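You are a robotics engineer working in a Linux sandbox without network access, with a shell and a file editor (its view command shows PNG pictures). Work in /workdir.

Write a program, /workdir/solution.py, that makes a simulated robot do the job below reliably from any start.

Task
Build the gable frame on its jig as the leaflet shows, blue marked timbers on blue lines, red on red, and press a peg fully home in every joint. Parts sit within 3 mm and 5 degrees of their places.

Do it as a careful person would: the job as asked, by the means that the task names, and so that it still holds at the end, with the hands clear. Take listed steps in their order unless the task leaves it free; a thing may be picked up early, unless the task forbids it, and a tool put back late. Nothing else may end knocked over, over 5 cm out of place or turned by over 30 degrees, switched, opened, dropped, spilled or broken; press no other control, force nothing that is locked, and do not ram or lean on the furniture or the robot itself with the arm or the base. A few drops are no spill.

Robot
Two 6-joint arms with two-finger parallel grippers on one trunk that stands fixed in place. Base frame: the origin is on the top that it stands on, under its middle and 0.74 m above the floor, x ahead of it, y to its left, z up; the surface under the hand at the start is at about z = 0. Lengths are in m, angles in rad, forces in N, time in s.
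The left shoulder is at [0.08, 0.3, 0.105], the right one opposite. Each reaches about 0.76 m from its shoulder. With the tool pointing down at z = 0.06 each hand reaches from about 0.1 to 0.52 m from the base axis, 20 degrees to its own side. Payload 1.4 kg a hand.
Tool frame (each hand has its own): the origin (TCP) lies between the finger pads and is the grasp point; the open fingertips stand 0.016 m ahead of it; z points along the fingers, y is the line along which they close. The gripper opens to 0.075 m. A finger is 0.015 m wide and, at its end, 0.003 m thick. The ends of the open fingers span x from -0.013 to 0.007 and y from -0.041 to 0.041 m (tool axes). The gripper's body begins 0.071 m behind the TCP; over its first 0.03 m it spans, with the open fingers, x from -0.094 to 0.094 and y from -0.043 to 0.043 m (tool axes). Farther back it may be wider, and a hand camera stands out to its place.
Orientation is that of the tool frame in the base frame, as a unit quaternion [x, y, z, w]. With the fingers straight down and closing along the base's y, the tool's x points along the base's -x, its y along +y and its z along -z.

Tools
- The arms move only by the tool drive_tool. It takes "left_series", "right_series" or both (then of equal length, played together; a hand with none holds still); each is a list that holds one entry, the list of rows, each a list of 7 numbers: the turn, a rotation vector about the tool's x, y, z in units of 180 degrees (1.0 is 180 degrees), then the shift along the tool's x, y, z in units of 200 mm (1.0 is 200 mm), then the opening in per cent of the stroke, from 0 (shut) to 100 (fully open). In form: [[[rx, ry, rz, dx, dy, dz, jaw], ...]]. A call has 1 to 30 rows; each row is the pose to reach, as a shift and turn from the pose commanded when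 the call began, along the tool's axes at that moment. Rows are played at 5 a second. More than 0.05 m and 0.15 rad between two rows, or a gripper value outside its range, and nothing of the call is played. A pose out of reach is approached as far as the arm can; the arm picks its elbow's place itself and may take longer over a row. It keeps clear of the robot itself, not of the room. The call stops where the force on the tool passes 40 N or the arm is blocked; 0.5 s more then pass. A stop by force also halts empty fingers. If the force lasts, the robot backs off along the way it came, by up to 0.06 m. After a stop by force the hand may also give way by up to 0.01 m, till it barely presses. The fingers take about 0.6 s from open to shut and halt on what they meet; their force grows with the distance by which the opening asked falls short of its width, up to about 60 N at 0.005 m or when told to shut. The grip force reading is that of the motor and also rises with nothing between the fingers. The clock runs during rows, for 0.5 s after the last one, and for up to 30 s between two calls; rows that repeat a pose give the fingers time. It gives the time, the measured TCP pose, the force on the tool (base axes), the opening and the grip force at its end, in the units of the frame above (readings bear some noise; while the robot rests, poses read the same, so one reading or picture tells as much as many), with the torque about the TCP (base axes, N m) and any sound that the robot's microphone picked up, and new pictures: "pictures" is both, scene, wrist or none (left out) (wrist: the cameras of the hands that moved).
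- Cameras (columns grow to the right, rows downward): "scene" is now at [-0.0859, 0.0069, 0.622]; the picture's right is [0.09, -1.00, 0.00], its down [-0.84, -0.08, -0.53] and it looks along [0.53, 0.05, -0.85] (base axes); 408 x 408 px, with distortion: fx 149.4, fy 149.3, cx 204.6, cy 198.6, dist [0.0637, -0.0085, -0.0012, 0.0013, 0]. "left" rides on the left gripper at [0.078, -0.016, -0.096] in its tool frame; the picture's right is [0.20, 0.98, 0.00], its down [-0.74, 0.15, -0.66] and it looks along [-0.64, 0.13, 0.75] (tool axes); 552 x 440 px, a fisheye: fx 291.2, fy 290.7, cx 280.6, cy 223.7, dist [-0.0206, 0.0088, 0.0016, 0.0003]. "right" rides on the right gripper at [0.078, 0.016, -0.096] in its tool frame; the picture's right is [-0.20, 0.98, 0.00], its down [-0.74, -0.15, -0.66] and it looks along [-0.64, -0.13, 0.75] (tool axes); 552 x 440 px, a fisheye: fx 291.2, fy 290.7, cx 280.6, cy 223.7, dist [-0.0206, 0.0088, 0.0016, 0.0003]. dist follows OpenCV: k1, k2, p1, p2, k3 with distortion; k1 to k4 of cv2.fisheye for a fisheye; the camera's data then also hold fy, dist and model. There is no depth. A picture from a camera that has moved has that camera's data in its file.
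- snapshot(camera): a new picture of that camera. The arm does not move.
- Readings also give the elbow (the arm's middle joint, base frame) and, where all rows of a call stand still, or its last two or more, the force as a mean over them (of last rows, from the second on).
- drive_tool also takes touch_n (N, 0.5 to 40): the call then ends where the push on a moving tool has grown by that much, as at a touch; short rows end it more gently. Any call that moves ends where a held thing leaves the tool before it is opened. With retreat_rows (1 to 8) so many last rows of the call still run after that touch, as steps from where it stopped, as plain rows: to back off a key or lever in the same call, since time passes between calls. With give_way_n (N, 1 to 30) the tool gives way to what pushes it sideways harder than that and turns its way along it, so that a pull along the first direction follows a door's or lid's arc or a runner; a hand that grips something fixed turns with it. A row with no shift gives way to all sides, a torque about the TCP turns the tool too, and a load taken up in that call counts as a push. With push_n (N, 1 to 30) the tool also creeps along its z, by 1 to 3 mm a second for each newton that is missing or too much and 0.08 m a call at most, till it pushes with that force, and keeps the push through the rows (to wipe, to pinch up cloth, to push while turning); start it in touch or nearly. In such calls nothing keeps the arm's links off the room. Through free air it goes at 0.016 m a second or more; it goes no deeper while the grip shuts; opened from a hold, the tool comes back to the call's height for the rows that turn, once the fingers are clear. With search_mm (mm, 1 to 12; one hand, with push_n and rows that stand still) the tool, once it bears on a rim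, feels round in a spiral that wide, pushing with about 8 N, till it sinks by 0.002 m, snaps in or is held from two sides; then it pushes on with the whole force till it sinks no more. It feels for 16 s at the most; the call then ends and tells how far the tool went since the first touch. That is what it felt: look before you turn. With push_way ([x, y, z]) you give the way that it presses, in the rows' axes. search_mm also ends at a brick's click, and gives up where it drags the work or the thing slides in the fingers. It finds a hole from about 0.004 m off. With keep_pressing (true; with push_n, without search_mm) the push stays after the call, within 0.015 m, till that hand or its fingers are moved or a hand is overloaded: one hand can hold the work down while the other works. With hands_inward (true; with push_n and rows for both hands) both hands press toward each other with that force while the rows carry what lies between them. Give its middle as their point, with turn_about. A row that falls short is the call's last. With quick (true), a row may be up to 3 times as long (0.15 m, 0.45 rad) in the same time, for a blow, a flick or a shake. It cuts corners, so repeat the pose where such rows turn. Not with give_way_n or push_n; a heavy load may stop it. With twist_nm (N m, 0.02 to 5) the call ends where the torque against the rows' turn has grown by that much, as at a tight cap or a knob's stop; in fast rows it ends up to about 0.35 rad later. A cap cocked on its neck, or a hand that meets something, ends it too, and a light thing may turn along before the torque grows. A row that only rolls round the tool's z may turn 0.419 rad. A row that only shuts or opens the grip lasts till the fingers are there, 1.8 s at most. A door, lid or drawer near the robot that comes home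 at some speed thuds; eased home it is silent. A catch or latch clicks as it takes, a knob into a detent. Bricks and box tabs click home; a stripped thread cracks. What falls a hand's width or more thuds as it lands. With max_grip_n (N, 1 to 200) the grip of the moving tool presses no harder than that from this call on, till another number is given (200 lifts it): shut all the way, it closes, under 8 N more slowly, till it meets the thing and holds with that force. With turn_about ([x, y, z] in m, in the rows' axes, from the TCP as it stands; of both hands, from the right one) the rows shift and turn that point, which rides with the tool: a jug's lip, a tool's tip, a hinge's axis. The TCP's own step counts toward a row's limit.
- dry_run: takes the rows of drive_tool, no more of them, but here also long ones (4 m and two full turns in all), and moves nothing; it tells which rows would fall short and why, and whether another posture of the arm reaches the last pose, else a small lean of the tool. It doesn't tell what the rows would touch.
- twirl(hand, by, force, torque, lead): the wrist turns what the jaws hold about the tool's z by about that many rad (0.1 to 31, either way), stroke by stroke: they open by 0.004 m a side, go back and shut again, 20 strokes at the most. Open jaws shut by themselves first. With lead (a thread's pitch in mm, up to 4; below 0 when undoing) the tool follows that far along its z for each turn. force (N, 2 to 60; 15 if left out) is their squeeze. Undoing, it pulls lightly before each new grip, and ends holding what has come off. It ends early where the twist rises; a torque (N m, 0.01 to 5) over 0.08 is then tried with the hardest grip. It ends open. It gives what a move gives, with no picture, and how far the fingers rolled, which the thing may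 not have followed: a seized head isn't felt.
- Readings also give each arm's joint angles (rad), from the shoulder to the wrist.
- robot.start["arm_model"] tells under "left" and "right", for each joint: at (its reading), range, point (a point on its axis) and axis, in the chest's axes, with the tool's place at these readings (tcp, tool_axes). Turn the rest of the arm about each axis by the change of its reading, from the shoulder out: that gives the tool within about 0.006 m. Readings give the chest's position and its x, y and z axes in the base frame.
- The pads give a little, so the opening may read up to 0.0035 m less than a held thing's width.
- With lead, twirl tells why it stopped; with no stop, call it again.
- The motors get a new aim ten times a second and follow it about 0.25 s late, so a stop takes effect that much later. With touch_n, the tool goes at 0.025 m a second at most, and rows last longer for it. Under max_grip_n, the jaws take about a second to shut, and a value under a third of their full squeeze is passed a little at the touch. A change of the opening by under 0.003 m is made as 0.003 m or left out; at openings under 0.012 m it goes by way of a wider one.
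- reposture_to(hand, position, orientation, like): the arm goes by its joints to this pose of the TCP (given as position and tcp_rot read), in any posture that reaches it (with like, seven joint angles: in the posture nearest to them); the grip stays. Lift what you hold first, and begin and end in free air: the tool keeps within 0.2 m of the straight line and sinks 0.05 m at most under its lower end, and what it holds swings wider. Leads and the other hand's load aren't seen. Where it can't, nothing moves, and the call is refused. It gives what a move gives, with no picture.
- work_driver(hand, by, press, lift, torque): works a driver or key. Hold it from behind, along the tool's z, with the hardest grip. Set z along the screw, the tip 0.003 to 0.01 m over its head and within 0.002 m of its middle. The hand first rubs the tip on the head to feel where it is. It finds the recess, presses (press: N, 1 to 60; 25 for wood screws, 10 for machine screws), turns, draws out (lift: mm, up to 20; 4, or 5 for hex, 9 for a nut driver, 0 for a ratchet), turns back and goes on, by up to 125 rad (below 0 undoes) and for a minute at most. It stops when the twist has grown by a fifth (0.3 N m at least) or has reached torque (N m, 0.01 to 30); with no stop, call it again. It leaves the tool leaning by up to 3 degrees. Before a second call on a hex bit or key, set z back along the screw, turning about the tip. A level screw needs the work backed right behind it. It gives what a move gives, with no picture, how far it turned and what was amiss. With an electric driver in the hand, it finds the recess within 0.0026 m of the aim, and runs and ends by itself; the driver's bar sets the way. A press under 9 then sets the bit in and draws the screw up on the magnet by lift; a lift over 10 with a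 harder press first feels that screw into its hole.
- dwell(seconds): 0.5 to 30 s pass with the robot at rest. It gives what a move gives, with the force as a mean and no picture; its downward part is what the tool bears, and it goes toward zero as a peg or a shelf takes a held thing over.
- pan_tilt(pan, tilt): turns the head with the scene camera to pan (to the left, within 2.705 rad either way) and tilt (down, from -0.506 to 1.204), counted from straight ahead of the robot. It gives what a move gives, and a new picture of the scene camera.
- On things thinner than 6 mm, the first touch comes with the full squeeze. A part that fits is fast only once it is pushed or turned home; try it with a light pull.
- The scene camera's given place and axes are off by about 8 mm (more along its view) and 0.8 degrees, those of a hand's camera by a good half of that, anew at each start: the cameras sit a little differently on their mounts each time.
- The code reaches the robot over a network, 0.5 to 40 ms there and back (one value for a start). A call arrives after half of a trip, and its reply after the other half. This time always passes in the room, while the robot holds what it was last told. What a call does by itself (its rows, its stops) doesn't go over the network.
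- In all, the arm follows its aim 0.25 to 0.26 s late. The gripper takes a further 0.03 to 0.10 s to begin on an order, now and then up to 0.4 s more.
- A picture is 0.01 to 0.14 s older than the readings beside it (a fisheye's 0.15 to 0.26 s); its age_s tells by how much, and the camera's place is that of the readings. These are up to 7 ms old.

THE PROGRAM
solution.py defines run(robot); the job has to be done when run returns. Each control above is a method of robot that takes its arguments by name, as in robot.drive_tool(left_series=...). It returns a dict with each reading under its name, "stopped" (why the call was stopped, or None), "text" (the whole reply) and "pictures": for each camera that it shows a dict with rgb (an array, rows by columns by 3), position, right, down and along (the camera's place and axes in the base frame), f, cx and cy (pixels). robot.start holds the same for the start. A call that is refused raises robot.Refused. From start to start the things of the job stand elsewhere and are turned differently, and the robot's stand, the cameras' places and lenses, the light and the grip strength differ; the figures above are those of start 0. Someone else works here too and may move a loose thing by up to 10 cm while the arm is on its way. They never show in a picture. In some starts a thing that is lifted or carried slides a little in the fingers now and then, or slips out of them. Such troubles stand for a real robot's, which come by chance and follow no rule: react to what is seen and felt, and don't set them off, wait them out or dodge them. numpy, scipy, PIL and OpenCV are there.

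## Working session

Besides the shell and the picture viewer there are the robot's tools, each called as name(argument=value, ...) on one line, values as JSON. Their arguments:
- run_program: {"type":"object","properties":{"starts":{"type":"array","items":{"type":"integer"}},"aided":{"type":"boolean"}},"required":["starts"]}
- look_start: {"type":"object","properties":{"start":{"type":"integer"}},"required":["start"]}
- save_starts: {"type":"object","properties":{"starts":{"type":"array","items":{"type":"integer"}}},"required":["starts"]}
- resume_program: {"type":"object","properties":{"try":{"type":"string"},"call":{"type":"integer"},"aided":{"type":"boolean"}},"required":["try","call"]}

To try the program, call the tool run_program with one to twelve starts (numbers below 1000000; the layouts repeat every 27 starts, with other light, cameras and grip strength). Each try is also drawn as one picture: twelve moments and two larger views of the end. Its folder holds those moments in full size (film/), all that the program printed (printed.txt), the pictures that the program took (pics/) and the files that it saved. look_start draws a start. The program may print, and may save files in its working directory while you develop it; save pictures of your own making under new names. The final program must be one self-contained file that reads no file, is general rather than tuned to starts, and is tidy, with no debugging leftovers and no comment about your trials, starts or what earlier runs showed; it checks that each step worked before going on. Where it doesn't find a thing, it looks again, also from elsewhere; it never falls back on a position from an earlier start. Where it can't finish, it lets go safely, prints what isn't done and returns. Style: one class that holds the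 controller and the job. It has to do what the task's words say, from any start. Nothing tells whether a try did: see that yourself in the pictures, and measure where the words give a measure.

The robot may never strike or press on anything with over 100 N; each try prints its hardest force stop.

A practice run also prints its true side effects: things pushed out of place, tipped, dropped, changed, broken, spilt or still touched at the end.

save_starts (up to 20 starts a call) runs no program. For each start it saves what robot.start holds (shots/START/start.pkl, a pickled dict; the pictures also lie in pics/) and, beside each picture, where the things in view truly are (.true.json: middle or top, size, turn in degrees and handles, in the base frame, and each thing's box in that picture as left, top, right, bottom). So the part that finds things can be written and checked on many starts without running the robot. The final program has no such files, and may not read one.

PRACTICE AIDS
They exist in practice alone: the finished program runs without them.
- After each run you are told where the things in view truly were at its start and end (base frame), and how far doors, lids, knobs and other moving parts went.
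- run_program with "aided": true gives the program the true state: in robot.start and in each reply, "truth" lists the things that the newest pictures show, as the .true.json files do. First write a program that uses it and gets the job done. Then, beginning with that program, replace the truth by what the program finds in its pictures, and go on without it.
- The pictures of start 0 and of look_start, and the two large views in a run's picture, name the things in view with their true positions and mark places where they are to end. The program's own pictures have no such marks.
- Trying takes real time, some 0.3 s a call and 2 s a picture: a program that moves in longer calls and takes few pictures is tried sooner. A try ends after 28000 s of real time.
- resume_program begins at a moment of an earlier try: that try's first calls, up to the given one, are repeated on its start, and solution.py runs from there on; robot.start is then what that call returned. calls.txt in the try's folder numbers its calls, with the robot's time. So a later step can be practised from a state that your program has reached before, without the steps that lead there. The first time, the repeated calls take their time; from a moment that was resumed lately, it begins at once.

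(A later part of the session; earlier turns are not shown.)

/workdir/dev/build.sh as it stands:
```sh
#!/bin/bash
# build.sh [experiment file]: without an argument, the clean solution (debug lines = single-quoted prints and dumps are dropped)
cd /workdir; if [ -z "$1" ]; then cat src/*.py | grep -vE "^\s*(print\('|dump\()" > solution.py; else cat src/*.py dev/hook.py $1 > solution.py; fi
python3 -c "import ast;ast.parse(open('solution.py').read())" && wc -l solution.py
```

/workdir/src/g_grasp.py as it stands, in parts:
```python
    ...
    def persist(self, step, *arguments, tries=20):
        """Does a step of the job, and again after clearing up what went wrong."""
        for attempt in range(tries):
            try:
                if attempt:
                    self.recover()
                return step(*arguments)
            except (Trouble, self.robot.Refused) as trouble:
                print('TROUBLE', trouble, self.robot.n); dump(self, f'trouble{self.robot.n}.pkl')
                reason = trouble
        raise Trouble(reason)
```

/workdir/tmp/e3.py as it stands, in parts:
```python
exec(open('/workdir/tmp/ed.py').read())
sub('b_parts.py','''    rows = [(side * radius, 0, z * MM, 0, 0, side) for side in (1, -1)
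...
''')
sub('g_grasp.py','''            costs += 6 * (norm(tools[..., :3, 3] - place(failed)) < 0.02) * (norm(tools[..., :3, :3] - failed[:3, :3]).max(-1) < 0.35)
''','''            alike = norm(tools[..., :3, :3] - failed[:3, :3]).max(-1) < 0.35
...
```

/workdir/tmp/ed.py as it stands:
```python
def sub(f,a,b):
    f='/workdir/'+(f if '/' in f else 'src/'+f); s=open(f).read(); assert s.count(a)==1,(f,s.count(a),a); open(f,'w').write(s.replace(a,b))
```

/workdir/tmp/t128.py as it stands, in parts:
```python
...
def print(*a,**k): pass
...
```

```bash
cd /workdir; grep -nE "^peg |TROUBLE|picked" runs/047_start56/log.txt | tail -32 | cut -c1-200; cat dev/hook.py
```

```text
168:peg 374 1.1 right 0.008 True [ 502.605 -259.649    6.5  ] [-0.989  0.     0.149] None
170:   picked 381 0.98 0.0064
184:peg 401 1.2 right 0.008 True [ 504.082 -365.873    6.5  ] [-0.989  0.    -0.149] None
186:   picked 408 0.94 0.0066
202:peg 429 1.4 right 0.008 True [ 400.951 -264.251    6.5  ] [-0.955  0.    -0.296] None
204:   picked 436 0.95 0.0064
222:peg 459 4.7 right 0.008 True [ 156.077 -386.15     6.5  ] [-0.989 -0.    -0.149] None
224:   picked 466 0.98 0.0066
242:peg 488 10.7 left 0.013 False [ 82.067 -68.514   6.5  ] [0.897 0.325 0.3  ] None
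244:   picked 494 0.96 0.0112
246:peg 500 0.8 right 0.008 True [205.41  -68.296  18.5  ] [-0.989  0.     0.149] None
248:   picked 507 1.0 0.0064
266:peg 529 50.4 right 0.013 False [  -7.302 -200.191    6.5  ] [ 0.732  0.625 -0.272] None
268:TROUBLE the right arm stopped short (out of reach) 533
271:peg 541 55.5 left 0.013 False [  -6.962 -199.568    6.5  ] [0.965 0.109 0.24 ] None
273:TROUBLE the left arm stopped short (out of reach) 544
275:peg 547 51.8 right 0.013 False [  -6.962 -199.568    6.5  ] [ 0.651 -0.694  0.308] None
277:TROUBLE the right arm stopped short (out of reach) 550
279:peg 553 56.4 right 0.013 False [  -6.962 -199.568    6.5  ] [ 0.933 -0.242  0.266] None
281:TROUBLE the right arm stopped short (out of reach) 554
283:peg 557 51.4 right 0.013 False [  -6.962 -199.568    6.5  ] [-0.706 -0.69   0.163] None
286:TROUBLE the right arm stopped short (out of reach) 562
288:peg 570 55.2 right 0.013 False [  -7.327 -199.716    6.5  ] [ 0.854  0.318 -0.411] None
291:TROUBLE the right arm stopped short (out of reach) 573
293:peg 581 56.6 left 0.013 False [  -6.752 -199.675    6.5  ] [0.811 0.065 0.581] None
295:TROUBLE the left arm stopped short (out of reach) 584
297:peg 588 56.6 right 0.013 False [  -6.752 -199.675    6.5  ] [ 0.935  0.354 -0.02 ] None
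299:TROUBLE the right arm stopped short (out of reach) 593
302:peg 602 56.9 left 0.013 False [  -7.098 -199.129    6.5  ] [-0.904 -0.058  0.424] None
304:   picked 609 0.93 0.011
305:peg 615 0.8 right 0.008 True [ 177.071 -173.757    6.5  ] [-1.  0.  0.] None
307:   picked 622 0.98 0.0066


# ======== DEV HOOK ========
import pickle, time, os, traceback
np.set_printoptions(precision=3,suppress=True,linewidth=200)
class Tap:
    def __init__(s,r): s.r=r; s.start=r.start; s.Refused=r.Refused; s.n=0; s.calls=[]
    def __getattr__(s,k):
        f=getattr(s.r,k)
        def call(**a):
            res=f(**a); s.n+=1
            if res.get('stopped') or 'out of reach' in res['text'] or 'short' in res['text']: print('   !',s.n,k,res.get('stopped'),[l[:200] for l in res['text'].split('\n') if 'reach' in l or 'short' in l])
            for l in res['text'].split('\n'):
                if 'sound' in l.lower() or 'microphone' in l.lower(): print('   ~',s.n,l[:150])
            return res
        return call
def dump(g,name):
    st={k:v for k,v in g.__dict__.items() if k not in('robot','reply')}
    pickle.dump(st,open(name,'wb'))
def hooked(robot,state=None):
    os.makedirs('v',exist_ok=True); cv2.setNumThreads(0)
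    if state:
        s=int(os.getcwd().split('start')[1].split('_')[0]); state=state.format(s)
        g=GableBuilder(SimpleNamespace(start=pickle.load(open(f'/workdir/shots/{s}/start.pkl','rb'))))
        st=pickle.load(open('/workdir/runs/'+state,'rb'))
        for new,old in zip(g.arms,st['arms']):
            for k,x in new.__dict__.items(): old.__dict__.setdefault(k,x)
        fresh=g.timbers
        for n,t in st['timbers'].items():
            for k,x in fresh[n].__dict__.items():
                if k not in('pose','seated','last_seen','rolled_about') or k not in t.__dict__: t.__dict__[k]=x
        for p in st['pegs']: p.__dict__.setdefault('joint',None); p.__dict__.setdefault('presses',0)
        st.pop('lines'); st.pop('grips',0); g.__dict__.update(st); g.robot=Tap(robot); g.reply=robot.start
    else: g=GableBuilder(Tap(robot))
    mk=g.make_view
    def make_view(arm,picture):
        v=mk(arm,picture); g.last_view=None
        d=dict(hand=arm.hand,pose=v.pose.copy(),cov=v.cov,q=arm.q,aim=arm.aim,width=arm.width,n=g.robot.n,who=[f.name for f in traceback.extract_stack()[-7:-1]],
               picture={k:x for k,x in picture.items() if k!='rgb'},png=cv2.imencode('.png',picture['rgb'])[1],held=getattr(arm.held,'name',None),grip=arm.grip,truth=g.reply.get('truth'))
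        pickle.dump(d,open(f'v/{g.robot.n:04d}.pkl','wb')); return v
    g.__class__.make_view0=g.__class__.make_view
    object.__setattr__(g,'make_view',make_view)
    return g
_dump=dump
def dump(g,name):
    st={k:v for k,v in g.__dict__.items() if k not in('robot','reply','make_view','grips')}
    pickle.dump(st,open(name,'wb')); print('saved',name,'at call',g.robot.n,'clock',g.reply['clock'],'cpu',round(time.process_time()))
import builtins, io
LOG=[]; realprint=builtins.print
def print(*a,**k):
    b=io.StringIO(); realprint(*a,file=b,**k); LOG.append(b.getvalue()); open('log.txt','a').write(b.getvalue())
```

```bash
cd /workdir; cat src/f_survey.py | grep -vE "^\s*(print\('|dump\()"
```

```text
    # ---- finding things

    def table_spots(self, arm):
        """A grid over the arm's side of the table."""
        spots = grid(np.arange(0.0, 0.72, 0.02), np.arange(-0.52, 0.68, 0.02), [0.01]).T
        own = (spots[:, 1] - self.jig[1, 3]) * SIDE[arm.hand] > 0
        return spots[own & (self.room(spots[:, None]) > -0.01) & (norm(spots - arm_base(arm.hand)) < REACH)]

    def survey(self, arm, spots, most=12, passes=1):
        """Yields views that show each spot so many times, from as few places as will do, and new ones each time."""
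        self.park(self.other(arm))
        arm.opening = STROKE
        azimuth, radius, roll = grid(np.arange(-2.0, 2.01, 0.25), np.arange(0.18, 0.6, 0.06), (0, -0.8, 0.8, -1.6, 1.6))
        places = arm_base(arm.hand) + np.c_[radius * np.cos(azimuth), radius * np.sin(azimuth), 0 * radius + 0.025]
        places[:, :2] += self.rng.uniform(-0.03, 0.03, 2)
        tools = upright(arm.hand, places[:, None], np.arange(0, 0.8, 0.15), roll[:, None])
        able = self.reachable(arm, tools, self.hull(arm), 0.08)
        x, y = places[:, :1], places[:, 1:2] * SIDE[arm.hand]
        able &= (x > 0.03) & (y > -0.1) & (y < 0.62)
        tools = tools[np.arange(len(tools)), able.argmax(1)][able.any(1)]
        blind = SimpleNamespace(picture=arm.lens, pose=self.mount(arm))
        blind.free = cv2.erode(self.free_pixels(blind, np.eye(4), STROKE), np.ones((15, 15), np.uint8))
        eyes = place(tools @ blind.pose)[:, None]
        covers = visible(blind, apply(inv(tools), spots)) & (steepness(eyes, spots) > 0.72)
        wanted = np.full(len(spots), passes)
        for _ in range(most):
            gain = covers @ np.maximum(wanted, 0)
            if gain.max() <= 0.004 * len(spots):
                return
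            best = (gain / (1 + 0.08 * norm(self.joints(arm, tools) - arm.want))).argmax()
            yield self.travel(arm, tools[best], look=True)
            wanted = wanted - covers[best]
            covers &= norm(eyes - eyes[best]) > 0.1 * (passes > 1)

    def ground(self, points):
        """Height of the jig or the table under these points."""
        return BOARD_TOP * (outside(BOARD, (points[..., :2] - self.jig[:2, 3]) @ self.jig[:2, :2]) < 0)

    def locate_leaflet(self, views):
        """Finds where the leaflet stands behind the jig, which lets the hands come closer to it."""
        x, y, turn = grid(np.arange(0.195, 0.25, 0.003), np.arange(-0.06, 0.06, 0.003), np.linspace(-0.03, 0.03, 5))
        feet, edges = shift(x, y, -BOARD_TOP) @ spin(Z, turn), trace(LEAFLET, 0, WOOD)[::4]
        scores = sum(outline_score(view, edges[edges[:, 0] < 0.2], self.sheet(feet)) for view in views)
        if scores.max() > 10:
            self.leaflet, self.leaflet_margin = feet[scores.argmax()], 8 * MM

    def detect(self, thing, views):
        """Updates the pose of a timber or the block from these views; tells whether they show it."""
        for view in views:
            view.keys = view.keys or find_keys(view)
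        poses = [] if thing.pose is None else [thing.pose[None]]
        for ground in (0, BOARD_TOP):
            guesses = guess_poses(views, thing, ground)
            poses.append(guesses[self.ground(place(guesses)) == ground])
        poses, fits = np.concatenate(poses), []
        taken = self.relief([other for other in self.woodwork if other is not thing])
        core = apply(poses, around(thing.outline * (0.9, 0.5), -thing.height, 24))
        poses = poses[(height(taken, core) < core[..., 2] + 5 * MM).all(1)]
        scores = np.array([outline_score(view, thing.edges[::3], poses) for view in views])
        for i in np.argsort(-np.sort(scores, 0)[-2:].sum(0))[:10]:
            for view in [views[j] for j in np.argsort(-scores[:, i])[:2] if scores[j, i] > 0]:
                fit = fit_thing(view, thing, poses[i], flat_spread(0.03, 4 * MM), radii=(5, 3, 2.5))
                if fit.share > 0.78 and recognised(view, thing, fit):
                    fits.append(fit)
        if fits:
            thing.pose = max(fits, key=lambda fit: fit.evidence).pose
        return bool(fits)

    @staticmethod
    def best_views(views, spot, most):
        """The views that show a spot most steeply."""
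        patch = spot + 3 * rim(0, 4)[:, :3]
        merits = [visible(view, patch).mean() * steepness(place(view.pose), spot) for view in views]
        return [views[i] for i in np.argsort(merits)[::-1][:most] if merits[i] > 0.5]

    def masked(self, views, prisms):
        """Copies of the views in which these prisms and the leaflet's pictures are hidden."""
        pictures = np.tile(apply(self.sheet(self.leaflet), around(np.maximum(LEAFLET, (0.03, -1)), 0)), (2, 1))
        return [SimpleNamespace(**{**vars(view), "free": hide(view, view.free, [pictures, *prisms])}) for view in views]

    def detect_pegs(self, views, near=None, radius=0.02):
        """The loose pegs that these views show, the clearest first; all of them, or those round a spot."""
        found, relief = [], self.relief(self.woodwork)
        views = self.masked(views, [solids(peg, peg.pose)[0] for peg in self.placed_pegs()])
        for hole in () if self.block.pose is None else apply(self.block.pose, self.block.holes):
            poses = shift(*(hole + np.outer(np.arange(0, 10, 2), [0, 0, MM])).T) @ DOWN
            scores = [peg_score(view, poses, HEAD_OUTLINE) for view in self.best_views(views, hole, 3)]
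            if scores and np.mean(scores, 0).max() > 0.5:
                found.append((1.0, poses[np.mean(scores, 0).argmax()]))
        spots = np.vstack([peg_spots(view) for view in views])
        spots = spots[(self.room(spots[:, None]) > -0.02) & on_table(spots)]
        spots = spots if near is None else np.vstack([near, spots[norm(spots - near) < radius]])
        for spot in spots[~np.triu(norm(spots[:, None] - spots) < 8 * MM, 1).any(0)]:
            chosen = self.best_views(views, spot, 4)
            if chosen:
                score, pose = search_peg(chosen, spot, relief, self.rng)
                if self.ground(spine(pose)).all():  # the jig's own hue is close to that of oak
                    score += 0.4 * (np.mean([shine(view, pose) for view in chosen]) - 0.7)
                found.append((score, pose))
        pegs = []
        for score, pose in sorted(found, key=lambda item: -item[0]):
            if score > FAINTLY and not any(overlap(pose, peg.pose) for peg in pegs + self.placed_pegs()):
                pegs.append(new_peg(pose, score))
        return pegs

    def placed_pegs(self):
        """The pegs that stand in joints, home or not."""
        return [peg for peg in self.pegs if peg.joint]

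    def seated_pegs(self):
        return [peg for peg in self.pegs if peg.seated]

    def take_stock(self, passes=1):
        """Looks over both sides of the table, so many times, for the timbers, the block and the pegs."""
        sides = [list(self.survey(arm, self.table_spots(arm), 12 * passes, passes)) for arm in (self.right, self.left)]
        self.locate_leaflet(sides[0] + sides[1])
        for thing in sorted(self.woodwork, key=lambda thing: -np.ptp(thing.outline[:, 0])):
            if not thing.seated:
                self.detect(thing, sides[0] + sides[1])
        self.pegs = self.placed_pegs()
        self.add_pegs(self.detect_pegs(sides[0]) + self.detect_pegs(sides[1]))

    def add_pegs(self, pegs):
        """Notes those of these pegs that are new; the faint ones only as long as any are missing."""
        for new in sorted(pegs, key=lambda peg: -peg.score):
            wanted = new.score > CLEARLY or len(self.pegs) < len(JOINTS)
            if wanted and not any(overlap(new.pose, peg.pose) for peg in self.pegs):
                self.pegs.append(new)

    def find(self, timber):
        """Looks for a timber where it was last seen, and then everywhere; tells whether it is the right way up."""
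        last = place(self.jig) if timber.last_seen is None else timber.last_seen
        arms = sorted(self.arms, key=lambda arm: norm(arm_base(arm.hand) - last))
        for arm, spots, most in [(*self.patch(last, 0.16), 4)] + [(arm, self.table_spots(arm), 12) for arm in arms]:
            views = []
            for view in self.survey(arm, spots, most):
                views.append(view)
                if self.detect(timber, views):
                    return True
            score, *spot = max((bar_spot(view, timber.length) for view in self.unexplained(views)), default=[0])
            if score > 0.3:
                upright_timber = self.size_up(timber, spot)
                if timber.pose is not None:
                    return upright_timber
        raise Trouble(f"the {timber.name} is not to be seen")

    def unexplained(self, views):
        """Copies of the views in which all known wood is hidden, and the strip of table behind the jig."""
        strip_of_table = apply(self.jig, around(BOARD * (0.07, 1) + (0.2, 0), -BOARD_TOP))
        known = [solids(thing, thing.pose)[0] for thing in self.woodwork if thing.pose is not None]
        return self.masked(views, [np.tile(strip_of_table, (2, 1)), *known])

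    def size_up(self, timber, spot):
        """Looks from several sides at a timber that leans or has rolled over; tells whether its top face is up."""
        points = apply(shift(*spot[:2], 0.03) @ spin(Z, spot[2]), around(1.2 * timber.outline, 0))
        arm = min(self.arms, key=lambda arm: norm(arm_base(arm.hand)[:2] - spot[:2]))
        views = list(self.survey(arm, points, 3, passes=3))
        if not views or self.detect(timber, views):
            return True
        score, middle = search_bar(self.unexplained(views), timber.length, spot, self.rng)
        if score < 0.15:
            return False
        timber.pose = middle @ shift(z=HEIGHT / 2)
        turn, roll, along = grid((0, np.pi), np.linspace(-0.6, 0.6, 5), (0, -8 * MM, 8 * MM))
        poses, fits = middle @ shift(along) @ spin(Z, turn) @ spin(X, roll) @ shift(z=HEIGHT / 2), []
        for view, pose in itertools.product(views, poses):
            fit = fit_thing(view, timber, pose, spread([0.1, 0.03, 0.03], [5 * MM, 3 * MM, 4 * MM], pose))
            if fit.share > 0.75 and recognised(view, timber, fit):
                fits.append(fit)
        if fits:
            timber.pose = max(fits, key=lambda fit: fit.evidence).pose
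        return bool(fits)

    def lose(self, thing, near):
        """Notes that a thing is no longer where it was thought to be."""
        thing.pose, thing.last_seen = None, near
        if thing.name == "peg":
            self.pegs, self.stirred = [peg for peg in self.pegs if peg is not thing], near

    def patch(self, spot, radius):
        """The arm that is nearest to a spot, and a grid over the table round it."""
        steps = np.arange(-radius, radius + MM, 0.02)
        nearest = min(self.arms, key=lambda arm: norm(arm_base(arm.hand) - spot))
        return nearest, spot * (1, 1, 0) + grid(steps, steps, [0.01]).T

    def look_round(self):
        """Looks from two sides for pegs round the spot where one was lost or disturbed."""
        if self.stirred is not None:
            spot, self.stirred = self.stirred * (1, 1, 0) + (0, 0, 0.01), None
            views = list(self.survey(*self.patch(spot, 0.04), 2, passes=2))
            self.add_pegs(self.detect_pegs(views, spot, 0.13) if views else [])

    @staticmethod
    def shows(view, thing, pose):
        """Whether a good part of a flat thing at this pose would be in plain view."""
        points = apply(pose, thing.edges[:, :3])
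        return (visible(view, points) & (steepness(place(view.pose), points) > 0.6)).mean() > 0.4

    def review(self, view):
        """Brings the loose things near the fingers up to date, since someone may have moved them."""
        spot = place(self.view_tool(view)) * (1, 1, 0)
        loose = [thing for thing in self.woodwork if not thing.seated]
        for thing in loose:
            if thing.pose is not None and self.shows(view, thing, thing.pose):
                fit = fit_thing(view, thing, thing.pose, flat_spread(0.03, 3 * MM))
                if fit.share < 0.5:
                    self.lose(thing, place(thing.pose))
                elif fit.share > 0.75:
                    thing.pose = fit.pose
        for thing in loose:
            if thing.pose is None and thing.last_seen is not None and norm(thing.last_seen - spot) < 0.25:
                self.detect(thing, [view])

    # ---- seeing the frame

    def frame_edges(self, view):
        """The edges that each seated timber shows beside the others."""
        seated = [timber for timber in self.timbers.values() if timber.seated]
        parts = {}
        for timber in seated:
            edges = exposed(view, timber, timber.pose)
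            tops = apply(timber.pose, timber.holes[timber.holes[:, 2] == 0])
            beside = [outside(other.outline, apply(inv(other.pose), edges[:, :3])) > 2 * MM
                      for other in seated if other is not timber]
            parts[timber.name] = edges[np.all(beside, 0) | (norm(edges[:, None, :3] - tops) < 5 * MM).any(1)]
        return parts

    def localise(self, view):
        """Corrects a view's pose by the jig's lines and the seated timbers, then their poses by the view."""
        covers = [solid for peg in self.pegs for solid in solids(peg, peg.pose)[:2 - peg.seated]]
        if view.arm.held is not None:
            covers += solids(view.arm.held, self.view_tool(view) @ view.arm.grip)
        free, lines, parts = hide(view, view.free, covers, 5), moved(self.jig, self.lines), self.frame_edges(view)
        bare = hide(view, free, [solids(t, t.pose)[0] for t in self.timbers.values() if t.pose is not None], 2)
        edges = np.vstack([lines[sample(bare, project(view, lines[:, :3])) > 0], *parts.values()])
        cov = 2 * view.cov + spread([0.002] * 3, [0.5 * MM] * 3)
        fits = [fit_edges(view, edges, free, place(view.pose), cov, (wide, wide / 2, 2.5, 2.5)) for wide in (8, 13)]
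        fit = max(fits, key=lambda fit: fit.count)
        if fit.count < 25 or fit.share < 0.5:
            raise Trouble("the jig is not where it was")
        view.pose, view.fits = inv(fit.motion) @ view.pose, {}
        play = spread([1e-4, 1e-4, 0.006], [0.7 * MM, 0.7 * MM, 1e-5])
        for name, edges in parts.items():
            timber = self.timbers[name]
            edges = edges[steepness(place(view.pose), edges[:, :3]) > 0.6]
            fit = view.fits[name] = fit_edges(view, edges, free, place(timber.pose), play, (6, 3, 2.5))
            if fit.count > 15:
                timber.pose = fit.motion @ timber.pose
        return view
```

```bash
cd /workdir; cat dev/x23.py; grep -nE "^   !" runs/047_start56/log.txt | cut -c1-330; for r in 044_start29 042_start2 036_start2; do echo $r; grep -E "^peg |TROUBLE" runs/$r/log.txt | tail -14 | cut -c1-130; done
```

```text
def run(robot):
    g=GableBuilder(robot); rng=np.random.default_rng(int(os.getcwd().split('start')[1].split('_')[0])); out=[]
    for arm in g.arms: g.resync(arm)
    t0=time.time()
    while len(out)<500 and time.time()-t0<900:
        arm=g.right if rng.random()<0.8 else g.left; h=arm.hand
        az=rng.uniform(-2.0,2.0); z=rng.choice([0.018,0.018,0.036,0.07,0.1]); op=rng.choice([0,0.02,0.06])
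        T=upright(h,arm_base(h)*(1,1,0)+(0.2*np.cos(az),0.2*np.sin(az),z),rng.uniform(-0.9,0.3),rng.uniform(-2.1,2.1),rng.normal()*0.25)
        way=-np.array([np.cos(az),np.sin(az),0])
        Ts=shift(*np.outer(np.arange(-0.04,0.18,0.004),way).T)@T
        hull=g.hull(arm,op); gaps=body_gap(apply(Ts,hull)); qs=inverse(h,Ts)
        k=np.argmax(gaps<0.05)
        if gaps[k]>=0.05 or k==0: continue
        qs=qs[k:k+20]; ok=slack(qs)>0.02
        n=len(qs) if ok.all() else np.argmin(ok)
        if n<6: continue
        qs=qs[:n]
        lead=np.linspace(arm.aim,qs[0],10)[1:-1]+np.sin(np.linspace(0,np.pi,10))[1:-1,None]*[0,0.1,-0.25,0,0,0]
        if slack(lead).min()<0.01: continue
        rows=np.r_[lead,qs]; steps=inv(forward(h,arm.aim))@forward(h,rows)
        series=np.c_[Rotation.from_matrix(steps[:,:3,:3]).as_rotvec()/np.pi,place(steps)/0.2,np.full(len(rows),100*op/STROKE)]
        try: text=robot.dry_run(**{h+'_series':[series.tolist()]})['text']
        except robot.Refused as e: text='REFUSED '+str(e)
        out.append((h,rows,op,text))
    pickle.dump(out,open('dry.pkl','wb')); realprint(len(out),time.time()-t0)
50:   ! 176 drive_tool stopped in row 8 (left hand): the held thing left the tool; the commanded pose is now the measured one []
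107:   ! 282 drive_tool None ["left hand out of reach, approached as far as the arm can: row 4 (row 4: the arm would meet the robot's body; short by 0.007 m and 0.035 rad)"]
267:   ! 533 drive_tool None ["right hand out of reach, approached as far as the arm can: row 2 (row 2: the arm would meet the robot's body; short by 0.008 m and 0.017 rad)"]
272:   ! 544 drive_tool None ["left hand out of reach, approached as far as the arm can: row 3 (row 3: the arm would meet the robot's body; short by 0.016 m and 0.052 rad)"]
276:   ! 550 drive_tool None ["right hand out of reach, approached as far as the arm can: row 17 (row 17: the arm would meet the robot's body; short by 0.01 m and 0.07 rad)"]
280:   ! 554 drive_tool None ["right hand out of reach, approached as far as the arm can: row 2 (row 2: the arm would meet the robot's body; short by 0.004 m and 0.087 rad)"]
284:   ! 560 drive_tool None ["right hand out of reach, approached as far as the arm can: row 4 (row 4: the arm would meet the robot's body; short by 0.003 m and 0.0 rad)"]
285:   ! 562 drive_tool None ["right hand out of reach, approached as far as the arm can: row 3 (row 3: the arm would meet the robot's body; short by 0.006 m and 0.0 rad)"]
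290:   ! 573 drive_tool None ["right hand out of reach, approached as far as the arm can: row 1 (row 1: the arm would meet the robot's body; short by 0.005 m and 0.017 rad)"]
294:   ! 584 drive_tool None ["left hand out of reach, approached as far as the arm can: row 1 (row 1: the arm would meet the robot's body; short by 0.017 m and 0.052 rad)"]
298:   ! 593 drive_tool None ["right hand out of reach, approached as far as the arm can: row 2 (row 2: the arm would meet the robot's body; short by 0.004 m and 0.0 rad)"]
044_start29
peg 490 4.6 right 0.008 True [ 156.155 -386.569    6.5  ] [-0.989 -0.    -0.149] None
peg 519 11.2 left 0.013 False [ 82.03  -67.187   6.5  ] [0.884 0.328 0.333] None
peg 532 0.8 right 0.008 True [ 325.246 -101.051   18.5  ] [-0.989  0.     0.149] None
TROUBLE a peg has moved 535
peg 541 0.9 right 0.008 True [326.647 -96.254  18.5  ] [-1.  0.  0.] None
peg 568 55.5 left 0.013 False [  -7.623 -199.889    6.5  ] [0.962 0.138 0.236] None
TROUBLE the left arm stopped short (out of reach) 569
peg 572 56.2 right 0.013 False [  -7.623 -199.889    6.5  ] [ 0.928 -0.229  0.294] None
TROUBLE the right arm stopped short (out of reach) 575
peg 578 49.7 right 0.013 False [  -7.623 -199.889    6.5  ] [ 0.722  0.641 -0.259] None
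TROUBLE the right arm stopped short (out of reach) 581
peg 590 54.9 right 0.013 False [  -7.816 -199.527    6.5  ] [ 0.857  0.316 -0.408] None
TROUBLE the right arm stopped short (stopped in row 21 (right hand): the held thing left the tool; the commanded pose is now the m
peg 608 0.9 right 0.008 True [ 202.325 -206.075    6.5  ] [-0.989  0.    -0.149] None
042_start2
peg 428 1.1 right 0.008 True [ 501.545 -259.935    6.5  ] [-0.989  0.     0.149] None
peg 456 1.2 right 0.008 True [ 503.764 -364.635    6.5  ] [-0.989  0.    -0.149] None
peg 491 1.5 right 0.008 True [ 399.629 -264.938    6.5  ] [-0.955  0.    -0.296] None
peg 533 4.8 right 0.008 True [ 155.154 -386.606    6.5  ] [-0.989 -0.    -0.149] None
peg 572 11.0 left 0.013 False [ 81.749 -67.102   6.5  ] [0.903 0.308 0.301] None
peg 584 0.8 right 0.008 True [ 325.627 -101.441   18.5  ] [-0.989  0.     0.149] None
TROUBLE a peg has moved 587
peg 593 0.8 right 0.008 True [328.178 -93.897  18.5  ] [-0.989  0.     0.149] None
peg 620 14.4 right 0.035 False [362.252   9.274  18.5  ] [ 0.134 -0.991  0.012] None
TROUBLE a peg has moved 623
peg 681 52.1 right 0.013 False [  -7.611 -200.154    6.5  ] [ 0.823  0.477 -0.306] None
peg 695 0.7 right 0.008 True [ 206.83  -173.463    6.5  ] [-1.  0.  0.] None
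TROUBLE a peg has moved 697
peg 704 0.7 right 0.008 True [ 203.19  -176.429    6.5  ] [-1.  0.  0.] None
036_start2
peg 465 1.3 right 0.008 True [ 502.949 -365.046    6.5  ] [ 0.955  0.    -0.296]
peg 498 3.8 right 0.008 True [ 153.578 -385.66     6.5  ] [-0.955 -0.    -0.296]
peg 526 -17.9 left 0.013000000000000001 True [263.436 -21.119  33.318] [ 0.257 -0.     0.966]
peg 538 8.1 left 0.013000000000000001 False [  -6.666 -199.298    6.5  ] [0.86  0.296 0.416]
TROUBLE the left arm stopped short (out of reach) 539
peg 542 8.4 left 0.013000000000000001 False [  -6.666 -199.298    6.5  ] [0.955 0.29  0.059]
peg 554 0.7 right 0.008 True [ 175.747 -103.923   18.5  ] [-1.  0.  0.]
TROUBLE a peg has moved 557
peg 559 1.4 right 0.008 True [177.523 -97.417  18.5  ] [-1. -0.  0.]
peg 585 -17.9 left 0.013000000000000001 True [259.436 188.05   33.267] [0.257 0.    0.966]
peg 599 15.5 left 0.013000000000000001 False [ 82.824 -67.204   6.5  ] [0.936 0.29  0.201]
peg 611 0.7 right 0.008 True [ 266.904 -172.409    6.5  ] [-1.  0.  0.]
TROUBLE a peg has moved 614
peg 617 1.9 right 0.008 True [ 269.132 -175.361    6.5  ] [-0.955  0.    -0.296]
```

```bash
cd /workdir; python3 - <<'E'
exec(open('tmp/ed.py').read())
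sub('g_grasp.py','''            except (Trouble, self.robot.Refused) as trouble:
''','''            except (Trouble, self.robot.Refused, ValueError) as trouble:  # the last: a fit had nothing to go on
''')
import numpy as np; print(issubclass(np.linalg.LinAlgError, ValueError))
E
dev/build.sh; awk 'length>120' solution.py | wc -l; cp solution.py tmp/clean_v1.py; md5sum solution.py; cat src/c_vision.py | grep -vE "^\s*(print\('|dump\()" | head -420
```

```text
True
2291 solution.py
0
6283bd33be815e0e2ce5a30a482bbaf6  solution.py


# ------------------------------------------------------------------------------------ vision

def camera_pose(picture):
    pose = shift(*picture["position"])
    pose[:3, :3] = Rotation.from_matrix(np.transpose([picture[k] for k in ("right", "down", "along")])).as_matrix()
    return pose


def project(view, points):
    """Pixels of points of the base frame."""
    lens, k = view.picture, view.picture["dist"]
    x, y, z = np.moveaxis((points - place(view.pose)) @ view.pose[:3, :3], -1, 0)
    if lens["model"] == "fisheye":
        radius = np.hypot(x, y) + 1e-12
        angle = np.minimum(np.arctan2(radius, z), 1.7)
        scale = angle * np.polyval([*k[::-1], 1], angle**2) / radius
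    else:
        z = np.maximum(z, MM)
        scale = np.polyval([k[1], k[0], 1], np.minimum((x * x + y * y) / (z * z), 4)) / z
    return np.stack([lens["cx"] + lens["f"] * x * scale, lens["cy"] + lens["fy"] * y * scale], -1)


def unproject(view, pixels, z):
    """Where the rays of a hand camera's pixels meet the level z."""
    lens = view.picture
    flat = (np.asarray(pixels, float) - (lens["cx"], lens["cy"])) / (lens["f"], lens["fy"])
    angle = bent = norm(flat)[..., None]
    for _ in range(4):
        angle = bent / np.polyval([*lens["dist"][::-1], 1], angle**2)
    rays = np.concatenate([np.sin(angle) * unit(flat), np.cos(angle)], -1) @ view.pose[:3, :3].T
    return place(view.pose) + rays * (z - view.pose[2, 3]) / np.minimum(rays[..., 2:], -1e-3)


def sample(image, pixels):
    """Values of an image at any array of pixels; zero outside of it."""
    count = pixels.size // 2
    flat = np.resize(pixels.astype(np.float32), (count // 1024 + 1, 1024, 2))
    values = cv2.remap(image, flat, None, cv2.INTER_LINEAR).reshape(-1, *image.shape[2:])
    return values[:count].reshape(pixels.shape[:-1] + image.shape[2:])


def blur(image, sigma):
    return cv2.GaussianBlur(image, (0, 0), sigma)


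def channels(rgb):
    """One value for each kind of edge: red, white and blue lines, and pale wood."""
    red, green, blue = np.moveaxis(rgb, -1, 0)
    return np.stack([red, green, blue, (red + green) / 2])


def tints(rgb):
    """Red over green and green over blue, as logarithms."""
    return -np.diff(np.log(rgb + 4), axis=-1)


def oak_map(rgb, board_tint):
    """How much each pixel looks like a peg, from 0 to 1: redder than table and timbers, yellower than the jig."""
    redder, yellower = np.moveaxis(tints(blur(rgb.astype(np.float32), 0.8)) - np.float32(board_tint), -1, 0)
    return np.clip(np.minimum((redder - 0.38 * yellower + 0.115) / 0.13, (yellower - 0.3 * redder) / 0.1), 0, 1)


def colours(view, pixels):
    return sample(view.picture["rgb"].astype(np.float32), pixels)


def visible(view, points):
    return sample(view.free, project(view, points)) > 0


def steepness(eye, points):
    """Sine of the angle at which the eye looks down on the points; zero where an arm's foot hides them."""
    rays = points - eye
    sines = -unit(rays)[..., 2]
    for foot in (arm_base(hand)[:2] for hand in SIDE):
        share = np.clip(((foot - eye[..., :2]) * unit(rays[..., :2])).sum(-1) / norm(rays[..., :2]), 0, 1)
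        sines = sines * (norm(eye[..., :2] + share[..., None] * rays[..., :2] - foot) > 0.05)
    return sines


def line_maps(rgb):
    """How much each pixel looks like a thin red, white or blue line."""
    logs = blur(np.log(rgb.astype(np.float32) + 8), 0.8)
    red, green, blue = np.moveaxis(cv2.morphologyEx(logs, cv2.MORPH_TOPHAT, np.ones((9, 9), np.uint8)), -1, 0)
    return np.clip(np.dstack([2 * (red - 0.7 * blue - 0.08), (np.minimum(red, green) - 0.15) * (blue > 0.6 * red),
                              1.5 * (blue - red - 0.08)]), 0, 1)


def hide(view, free, prisms, margin=3):
    """A copy of the mask of free pixels, without what these prisms cover."""
    free = free.copy()
    for prism in prisms:
        top, bottom = np.split(np.round(project(view, prism)).astype(np.int32), 2)
        sides = np.stack([top, np.roll(top, -1, 0), np.roll(bottom, -1, 0), bottom], 1)
        for polygon in (top, bottom, *sides):
            cv2.fillPoly(free, [polygon], 0)
        cv2.polylines(free, [top, bottom, *sides], True, 0, 2 * margin)
    return free


def find_edges(view, edges, radius):
    """Looks across each edge point for its edge: gives pixels, normals and contrasts."""
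    pixels = project(view, edges[:, :3])
    along = unit(project(view, edges[:, :3] + MM * edges[:, 3:6]) - pixels)
    normal = np.c_[along[:, 1], -along[:, 0]]
    offsets = np.arange(-radius - 4, radius + 4.1, 0.5)
    grid = (pixels[:, None, None] + normal[:, None, None] * offsets[:, None, None]
            + along[:, None, None] * np.array([[-1.5], [0], [1.5]]))
    taps = np.arange(-8, 9) / 2
    ridge = (1 - (taps / 1.6)**2) * np.exp(-(taps / 1.6)**2 / 2)
    response = np.zeros((len(edges), len(offsets) - 16), np.float32)
    for channel in np.unique(edges[:, 6]).astype(int):
        rows = edges[:, 6] == channel
        kernel = ridge - ridge.mean() if channel < WOOD else taps * np.exp(-taps**2 / 1.5)
        values = channels(colours(view, grid[rows]).mean(2))
        if channel == OAK:  # in the gripper's shadow, a peg is merely dark
            profiles = [sample(view.oak, grid[rows]).mean(2) / 2, -np.log(values[WOOD] + 8) / 3, *values[:WOOD]]
        else:
            profiles = [values[channel] / (values[channel].max(1, keepdims=True) + 10)]
            if channel == WOOD:  # before white paper, wood is the darker one
                profiles.append(-np.maximum(values[BLUE] - 100, 0) / 400)
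        steps = np.array([cv2.filter2D(profile, -1, kernel[None] / kernel[kernel > 0].sum()) for profile in profiles])
        if channel == OAK:  # tint and darkness tell a peg's edge from others; the plain colours place it best
            likely = np.clip(cv2.dilate(steps[:2].max(0), np.ones((1, 5))) / 0.08 - 0.3, 0, 1)
            steps = [likely * np.linalg.norm(steps[2:], axis=0) / (values[WOOD].max(1, keepdims=True) + 40)]
        response[rows] = np.max(steps, 0)[:, 8:-8]
    offsets = offsets[9:-9]
    before, middle, after = response[:, :-2], response[:, 1:-1], response[:, 2:]
    peaks = middle * (middle >= before) * (middle >= after)
    best = np.arange(len(edges)), (peaks * np.exp(-(offsets / radius)**2)).argmax(1)
    fine = (before[best] - after[best]) / np.minimum(before[best] - 2 * middle[best] + after[best], -1e-6) / 4
    return pixels + normal * (offsets[best[1]] + np.clip(fine, -0.5, 0.5))[:, None], normal, peaks[best]


def fit_edges(view, edges, free, pivot, cov, radii=(8, 4, 2.5, 2.5)):
    """Moves a set of edge points onto their edges in the picture, within a prior covariance.

    Gives the motion, its covariance, and the number and the share of the visible points that fit."""
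    twist, prior = np.zeros(6), inv(cov)
    fit = SimpleNamespace(motion=np.eye(4), cov=cov, count=0, share=0.0)
    for radius in radii:
        pixels = project(view, apply(fit.motion, edges[:, :3]))
        seen = edges[sample(free, pixels) > 0]
        if len(seen) < 6:
            return SimpleNamespace(motion=np.eye(4), cov=cov, count=0, share=0.0)
        found, normal, contrast = find_edges(view, moved(fit.motion, seen), radius)
        for _ in range(4):
            points = apply(fit.motion, seen[:, :3])
            nudged = project(view, points + np.vstack([np.zeros(3), 1e-5 * np.eye(3)])[:, None])
            miss, *rest = ((found - nudged) * normal).sum(-1)
            slope = (miss - rest).T / 1e-5
            rows = np.c_[np.cross(points - pivot - twist[3:], slope), slope]
            weight = np.clip(contrast / 0.08 - 0.5, 0, 1) / (1 + (miss / (radius / 5))**2)
            fit.cov = inv(rows.T @ (rows * weight[:, None]) + prior)
            twist = twist + fit.cov @ (rows.T @ (weight * miss) - prior @ twist)
            fit.motion = motion(twist, pivot)
        fit.count = int(((contrast > 0.06) & (np.abs(miss) < 1.0)).sum())
        fit.share = fit.count / len(seen)
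    return fit


def search_lines(view, lines, cov, rng):
    """Coarse search for the motion about the camera that puts the jig's lines onto the picture's."""
    maps, pivot, lines = line_maps(view.picture["rgb"]) * view.free[..., None], place(view.pose), lines[::2]
    root = np.linalg.cholesky(cov)
    twists, scale = 1.2 * rng.normal(size=(5000, 6)) @ root.T, 0.4
    for sigma in (5, 4, 4, 3, 3, 2, 2, 1.5):
        values = sample(blur(maps, sigma), project(view, apply(motion(twists, pivot), lines[:, :3])))
        score = np.sqrt(values[:, np.arange(len(lines)), lines[:, 6].astype(int)]).sum(1)
        best = twists[np.argsort(-score)[:40]]
        twists = np.vstack([best, np.repeat(best, 25, 0) + scale * rng.normal(size=(1000, 6)) @ root.T])
        scale *= 0.7
    return motion(twists[0], pivot)


def top_view(view, image, bounds, z, step):
    """The image as seen from above on the level z; rows run along x and columns along y."""
    (x0, x1), (y0, y1) = bounds
    xs, ys = np.meshgrid(np.arange(x0, x1, step), np.arange(y0, y1, step), indexing="ij")
    points = np.dstack([xs, ys, np.full_like(xs, z)])
    return sample(image, project(view, points)), points


def spot_jig(picture):
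    """Rough place and heading of the jig: in the scene picture it is darker than all four sides round it."""
    step = 4 * MM
    view = SimpleNamespace(picture=picture, pose=camera_pose(picture))
    shade, points = top_view(view, np.log(picture["rgb"][..., 1].astype(np.float32) + 8),
                             ((0.0, 0.9), (-0.5, 0.6)), BOARD_TOP, step)
    shade = np.clip(shade, *np.percentile(shade[20:150, 50:-50], (15, 55)))
    offsets = np.moveaxis(np.mgrid[-80:81, -80:81], 0, -1) * step
    found = []
    for angle in np.radians(np.arange(-20, 21, 2)):
        local = offsets @ spin(Z, angle)[:2, :2]
        beyond = np.dstack([BOARD.min(0) - local, local - BOARD.max(0)])
        depth, side = beyond.max(-1), beyond.argmax(-1)
        score = 0.0
        for nearest in (side == i for i in range(4)):
            inner, outer = nearest & (depth < 0) & (depth > -24 * MM), nearest & (depth > 0) & (depth < 16 * MM)
            score = score + np.sqrt(np.maximum(cv2.filter2D(shade, -1, outer / outer.sum() - inner / inner.sum()), 0))
        cell = np.unravel_index(score.argmax(), score.shape)
        found.append((score[cell], *points[cell][:2], angle))
    return np.array(max(found)[1:])


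def summits(score, least, most, apart=9):
    """Cells of the highest local maxima of a map."""
    cells = np.argwhere((score > least) & (score >= cv2.dilate(score, np.ones((apart, apart), np.uint8))))
    return tuple(cells[np.argsort(-score[tuple(cells.T)])[:most]].T)


def below(view, image, z):
    """The image from above on the level z, at a millimetre a cell, the cells' places, and which of them it shows."""
    reach = 1.7 * (view.pose[2, 3] - z) * np.array([-1, 1])
    values, points = top_view(view, image.astype(np.float32), place(view.pose)[:2, None] + reach, z, MM)
    return values, points, visible(view, points)


def find_keys(view):
    """Pixels of what looks like a hole in wood (under WHITE), a red mark or a blue mark."""
    rgb, points, shown = below(view, view.picture["rgb"], HEIGHT)
    shade = blur(np.log(channels(rgb)[WOOD] + 8), 1)
    ring = np.sort([np.roll(shade, np.round(1.5 * spot / MM).astype(int), (0, 1)) for spot in rim(0, 12)[:, :2]], 0)
    red, green, blue = np.moveaxis(blur(rgb, 5) + 8, -1, 0)
    scores = {WHITE: blur(ring[1] - blur(shade, 1.5), 1) * (green > 1.1 * blue),
              RED: (red - green) / (red + green) - 0.2, BLUE: (blue - red) / (blue + red) + 0.05}
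    shown = cv2.erode(np.uint8(shown), np.ones((9, 9), np.uint8))
    return {kind: project(view, points[summits(score * shown, 0.15, 25)]) for kind, score in scores.items()}


def key_places(views, kind, z):
    """The holes or marks of all views on the level z, each of them once."""
    points = np.vstack([unproject(view, view.keys[kind], z) for view in views])
    near = norm(points[:, None] - points) < 2.5 * MM
    return (near @ points / near.sum(1)[:, None])[~np.triu(near, 1).any(0)]


def exposed(view, thing, pose):
    """The thing's edge points at this pose, except those hidden in notches and those beside a sliver of a side face."""
    points, eye = thing.edges[:, :3], place(inv(pose) @ view.pose)
    passing = points + (eye - points) * (points[:, 2] / (points[:, 2] - eye[2]))[:, None]
    hidden = (np.min([outside(face, passing) for face in thing.faces], 0) < MM) & (points[:, 2] < 0)
    facing = (np.cross(thing.edges[:, 3:6], [0, 0, 1]) * unit(eye - points)).sum(1)
    side = facing * thing.height / norm(eye - points) * view.picture["f"]
    sliver = (side > 0.7) & (side < 5) & (outside(thing.outline, points) > -0.1 * MM)
    return moved(pose, thing.edges[~hidden & ~sliver])


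def fit_thing(view, thing, pose, cov, pivot=None, **options):
    """Fits a flat thing to the picture; the evidence weighs the edge points that fit against those that do not."""
    pivot = place(pose) if pivot is None else pivot
    fit = fit_edges(view, exposed(view, thing, pose), view.free, pivot, cov, **options)
    fit.pose = fit.motion @ pose
    fit.evidence = fit.count * (3 - 2 / max(fit.share, 0.01))
    return fit


def guess_poses(views, thing, ground):
    """Poses of a flat thing that put two of its holes or marks onto two in the pictures."""
    keys = [(key, key_places(views, kind, ground + thing.height + key[2])) for kind, key in thing.keys[::-1][:6]]
    poses = []
    for (a, starts), (b, ends) in itertools.combinations(keys, 2):
        spans = (ends - starts[:, None])[..., :2]
        i, j = np.nonzero(np.abs(norm(spans) - norm((b - a)[:2])) < 2.5 * MM + 0.02 * norm(b - a))
        turn = np.arctan2(*spans[i, j].T[::-1]) - np.arctan2(*(b - a)[1::-1])
        poses.append(shift(*((starts[i] + ends[j]) / 2).T) @ spin(Z, turn) @ shift(*-(a + b) / 2))
    return np.concatenate(poses)


def outline_score(view, edges, poses):
    """A quick count of the edge points that have the brighter side within, for each of many poses."""
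    inward = 2 * MM * np.cross([0, 0, 1], edges[:, 3:6])
    pixels = project(view, np.stack([apply(poses, edges[:, :3] + way * inward) for way in (1, -1)]))
    inner, outer = channels(colours(view, pixels))[WOOD] + 8
    return ((np.clip(np.log(inner / outer) / 0.15, -1, 1) - 0.5) * sample(view.free, pixels).all(0)).sum(1)


def recognised(view, thing, fit):
    """Whether a fit covers enough of the thing, and its mark, if that is in view, has its colour."""
    kind, key = thing.keys[-1]
    point = apply(fit.pose, key[None])
    if fit.count <= 0.25 * len(thing.edges):
        return False
    if kind == WHITE or not visible(view, point)[0]:
        return True
    red, green, blue = colours(view, project(view, point))[0]
    return blue > 1.2 * red if kind == BLUE else red > 1.7 * green


def pale_map(rgb):
    """How strongly yellow each pixel is, as a logarithm; the timbers are more so than all else."""
    values = channels(blur(rgb.astype(np.float32), 1))
    return np.log(np.maximum(values[WOOD] - values[BLUE], 0) + 30)


def bar_spot(view, length):
    """Score, middle and heading of the clearest pale bar of this length."""
    step, found = 3 * MM, []
    shade, points = top_view(view, pale_map(view.picture["rgb"]), place(view.pose)[:2, None] + (-0.3, 0.3), 0.03, step)
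    shown = visible(view, points) & (steepness(place(view.pose), points) > 0.5) & on_table(points)
    layers = np.float32(np.dstack([shade, shown, points[..., :2]]))
    for turn in np.arange(0, np.pi, 0.05):
        warp = cv2.getRotationMatrix2D((100, 100), -np.degrees(turn), 1)
        shade, shown, x, y = cv2.split(cv2.warpAffine(layers, warp, (200, 200)))
        ridge = np.clip((shade - np.maximum(np.roll(shade, 7, 1), np.roll(shade, -7, 1))) / 0.3, -1, 1)
        score = cv2.blur(ridge * shown, (3, int(length / step)), borderType=cv2.BORDER_CONSTANT)
        best = np.unravel_index(score.argmax(), score.shape)
        found.append((score[best], x[best], y[best], turn))
    return max(found)


def search_bar(views, length, spot, rng):
    """The score and the pose of the pale bar near a spot that best fits the views, whichever way it is rolled."""
    edges = trace(strip((-length / 2, 0), (length / 2, 0)), 0, WOOD)[::2]
    inward, maps = np.cross([0, 0, 1], edges[:, 3:6]), [pale_map(view.picture["rgb"]) for view in views]
    scale = np.array([15 * MM, 15 * MM, 0.05, 8 * MM, 0.1])
    tries = np.r_[spot, 0.025, 0] + scale * rng.normal(size=(4000, 5))
    for _ in range(9):
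        x, y, yaw, z, pitch = tries.T
        poses, score = shift(x, y, z) @ spin(Z, yaw) @ spin(Y, pitch), 0
        for view, shade in zip(views, maps):
            nearer = np.sign(((place(inv(poses) @ view.pose)[:, None] - edges[:, :3]) * inward).sum(-1, keepdims=True))
            outline = edges[:, :3] + nearer * (0, 0, HEIGHT / 2)
            pixels = project(view, np.stack([apply(poses, outline + way * 3 * MM * inward) for way in (1, -1)]))
            inner, outer = sample(shade, pixels)
            score = score + ((np.tanh((inner - outer) / 0.3) - 0.2) * sample(view.free, pixels).all(0)).mean(1)
        order, scale = np.argsort(-score)[:25], 0.65 * scale
        tries = offspring(tries[order], 20, scale, rng)
    return score[order[0]] / len(views), poses[order[0]]


def silhouette(view, poses, outline=PEG_OUTLINE):
    """The edge points of a peg's outline as the camera sees it, for one pose or many."""
    along, ray = poses[..., :3, 2], unit(place(poses) - place(view.pose))
    across = unit(np.cross(ray, along))
    depth = np.cross(across, along) * np.where((along * ray).sum(-1, keepdims=True) > 0, 1, -1)
    axes = np.stack([across, depth, along], -2)
    points = outline[:, :3] @ axes + place(poses)[..., None, :]
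    return np.concatenate([points, outline[:, 3:] @ axes, np.full_like(points[..., :1], OAK)], -1)


def fit_peg(view, pose, cov, outline=PEG_OUTLINE):
    """Fits a peg's outline to the picture, from starts all over the range that the covariance allows."""
    sizes, axes = np.linalg.eigh(cov[3:, 3:])
    reaches = np.round(2.2 * np.sqrt(sizes) / (2 * MM))
    fits = []
    for start in 2 * MM * grid(*(np.arange(-reach, reach + 1) for reach in reaches)).T @ axes.T:
        edges = silhouette(view, shift(*start) @ pose, outline)
        fit = fit_edges(view, edges, view.free, place(pose), cov, (4, 2.5, 2.5))
        fit.pose = fit.motion @ shift(*start) @ pose
        step = place(fit.pose) - place(pose)
        fit.evidence = fit.count * (3 - 2 / max(fit.share, 0.01)) - 0.3 * step @ inv(cov[3:, 3:]) @ step
        fits.append(fit)
    return max(fits, key=lambda fit: fit.evidence)


def peg_score(view, poses, outline=PEG_OUTLINE, relief=None):
    """How clearly the picture shows oak within a peg's outline and none round it, from -1 to 1.

    Both of its sides have to be in the picture, and what the relief hides counts for a little."""
    edges = silhouette(view, poses, outline)
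    inward = 1.3 * MM * unit(np.cross(place(view.pose) - edges[..., :3], edges[..., 3:6]))
    pixels = project(view, np.stack([edges[..., :3] + inward, edges[..., :3] - inward]))
    inner, outer = sample(view.oak, pixels)
    shown, marks = sample(view.free, pixels).all(0), np.tanh((inner - outer) / 0.4)
    if relief is not None:
        points = edges[..., :3] + np.multiply.outer((7 * MM, 20 * MM), unit(place(view.pose) - edges[..., :3]))
        marks = np.where((height(relief, points) > points[..., 2]).any(0), np.maximum(marks, 0.4), marks)
    sides = np.c_[outline[:, 0] >= 0, outline[:, 0] <= 0].astype(float)
    return ((marks * shown) @ sides / np.maximum(shown @ sides, sides.sum(0) / 2)).mean(-1)


def shine(view, pose):
    """The share of a peg's spine that is oak and brighter than the dark ground round it; shadows have little."""
    edges = silhouette(view, pose)
    ring = project(view, edges[:, :3] - 3 * MM * unit(np.cross(place(view.pose) - edges[:, :3], edges[:, 3:6])))
    core = project(view, spine(pose)[1:-1])
    ground = np.percentile(np.where(sample(view.free, ring), colours(view, ring)[:, 0], 255), 25)
    brighter = np.clip(np.log((colours(view, core)[:, 0] + 4) / (ground + 4)) / 0.2, 0, 1)
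    return (brighter * np.minimum(2 * sample(view.oak, core), 1) * sample(view.free, core)).mean()


def peg_spots(view):
    """Places of patches of oak that are seen steeply enough."""
    oak, points, shown = below(view, view.oak, 10 * MM)
    return points[summits(blur(oak * shown, 5) * (steepness(place(view.pose), points) > 0.55), 0.25, 20, 19)]


def search_peg(views, spot, relief, rng):
    """The score and the pose of the lying peg near a spot that best fits the views."""
    scale, yaws = np.array([5 * MM, 5 * MM, 0.4]), rng.uniform(-np.pi, np.pi, 2000)
    origins = spot - spin(Z, yaws)[:, :3, 0] * rng.uniform(-HEAD / 2, SHANK, (len(yaws), 1))
    tries = np.c_[origins[:, :2], yaws] + 0.6 * scale * rng.normal(size=(len(yaws), 3))
    for _ in range(7):
        poses = resting(relief, *tries.T)
        end_on = [(unit(place(poses) - place(view.pose)) * poses[:, :3, 2]).sum(1) for view in views]
        scores = [peg_score(view, poses, relief=relief) for view in views] - 0.25 * np.power(end_on, 6)
        score = np.sort(scores, 0)[-3:].mean(0) - 0.2 * poses[:, 2, 2]**2
        order, scale = np.argsort(-score)[:25], 0.6 * scale
        tries = offspring(tries[order], 12, scale, rng)
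    return score[order[0]], poses[order[0]]
```

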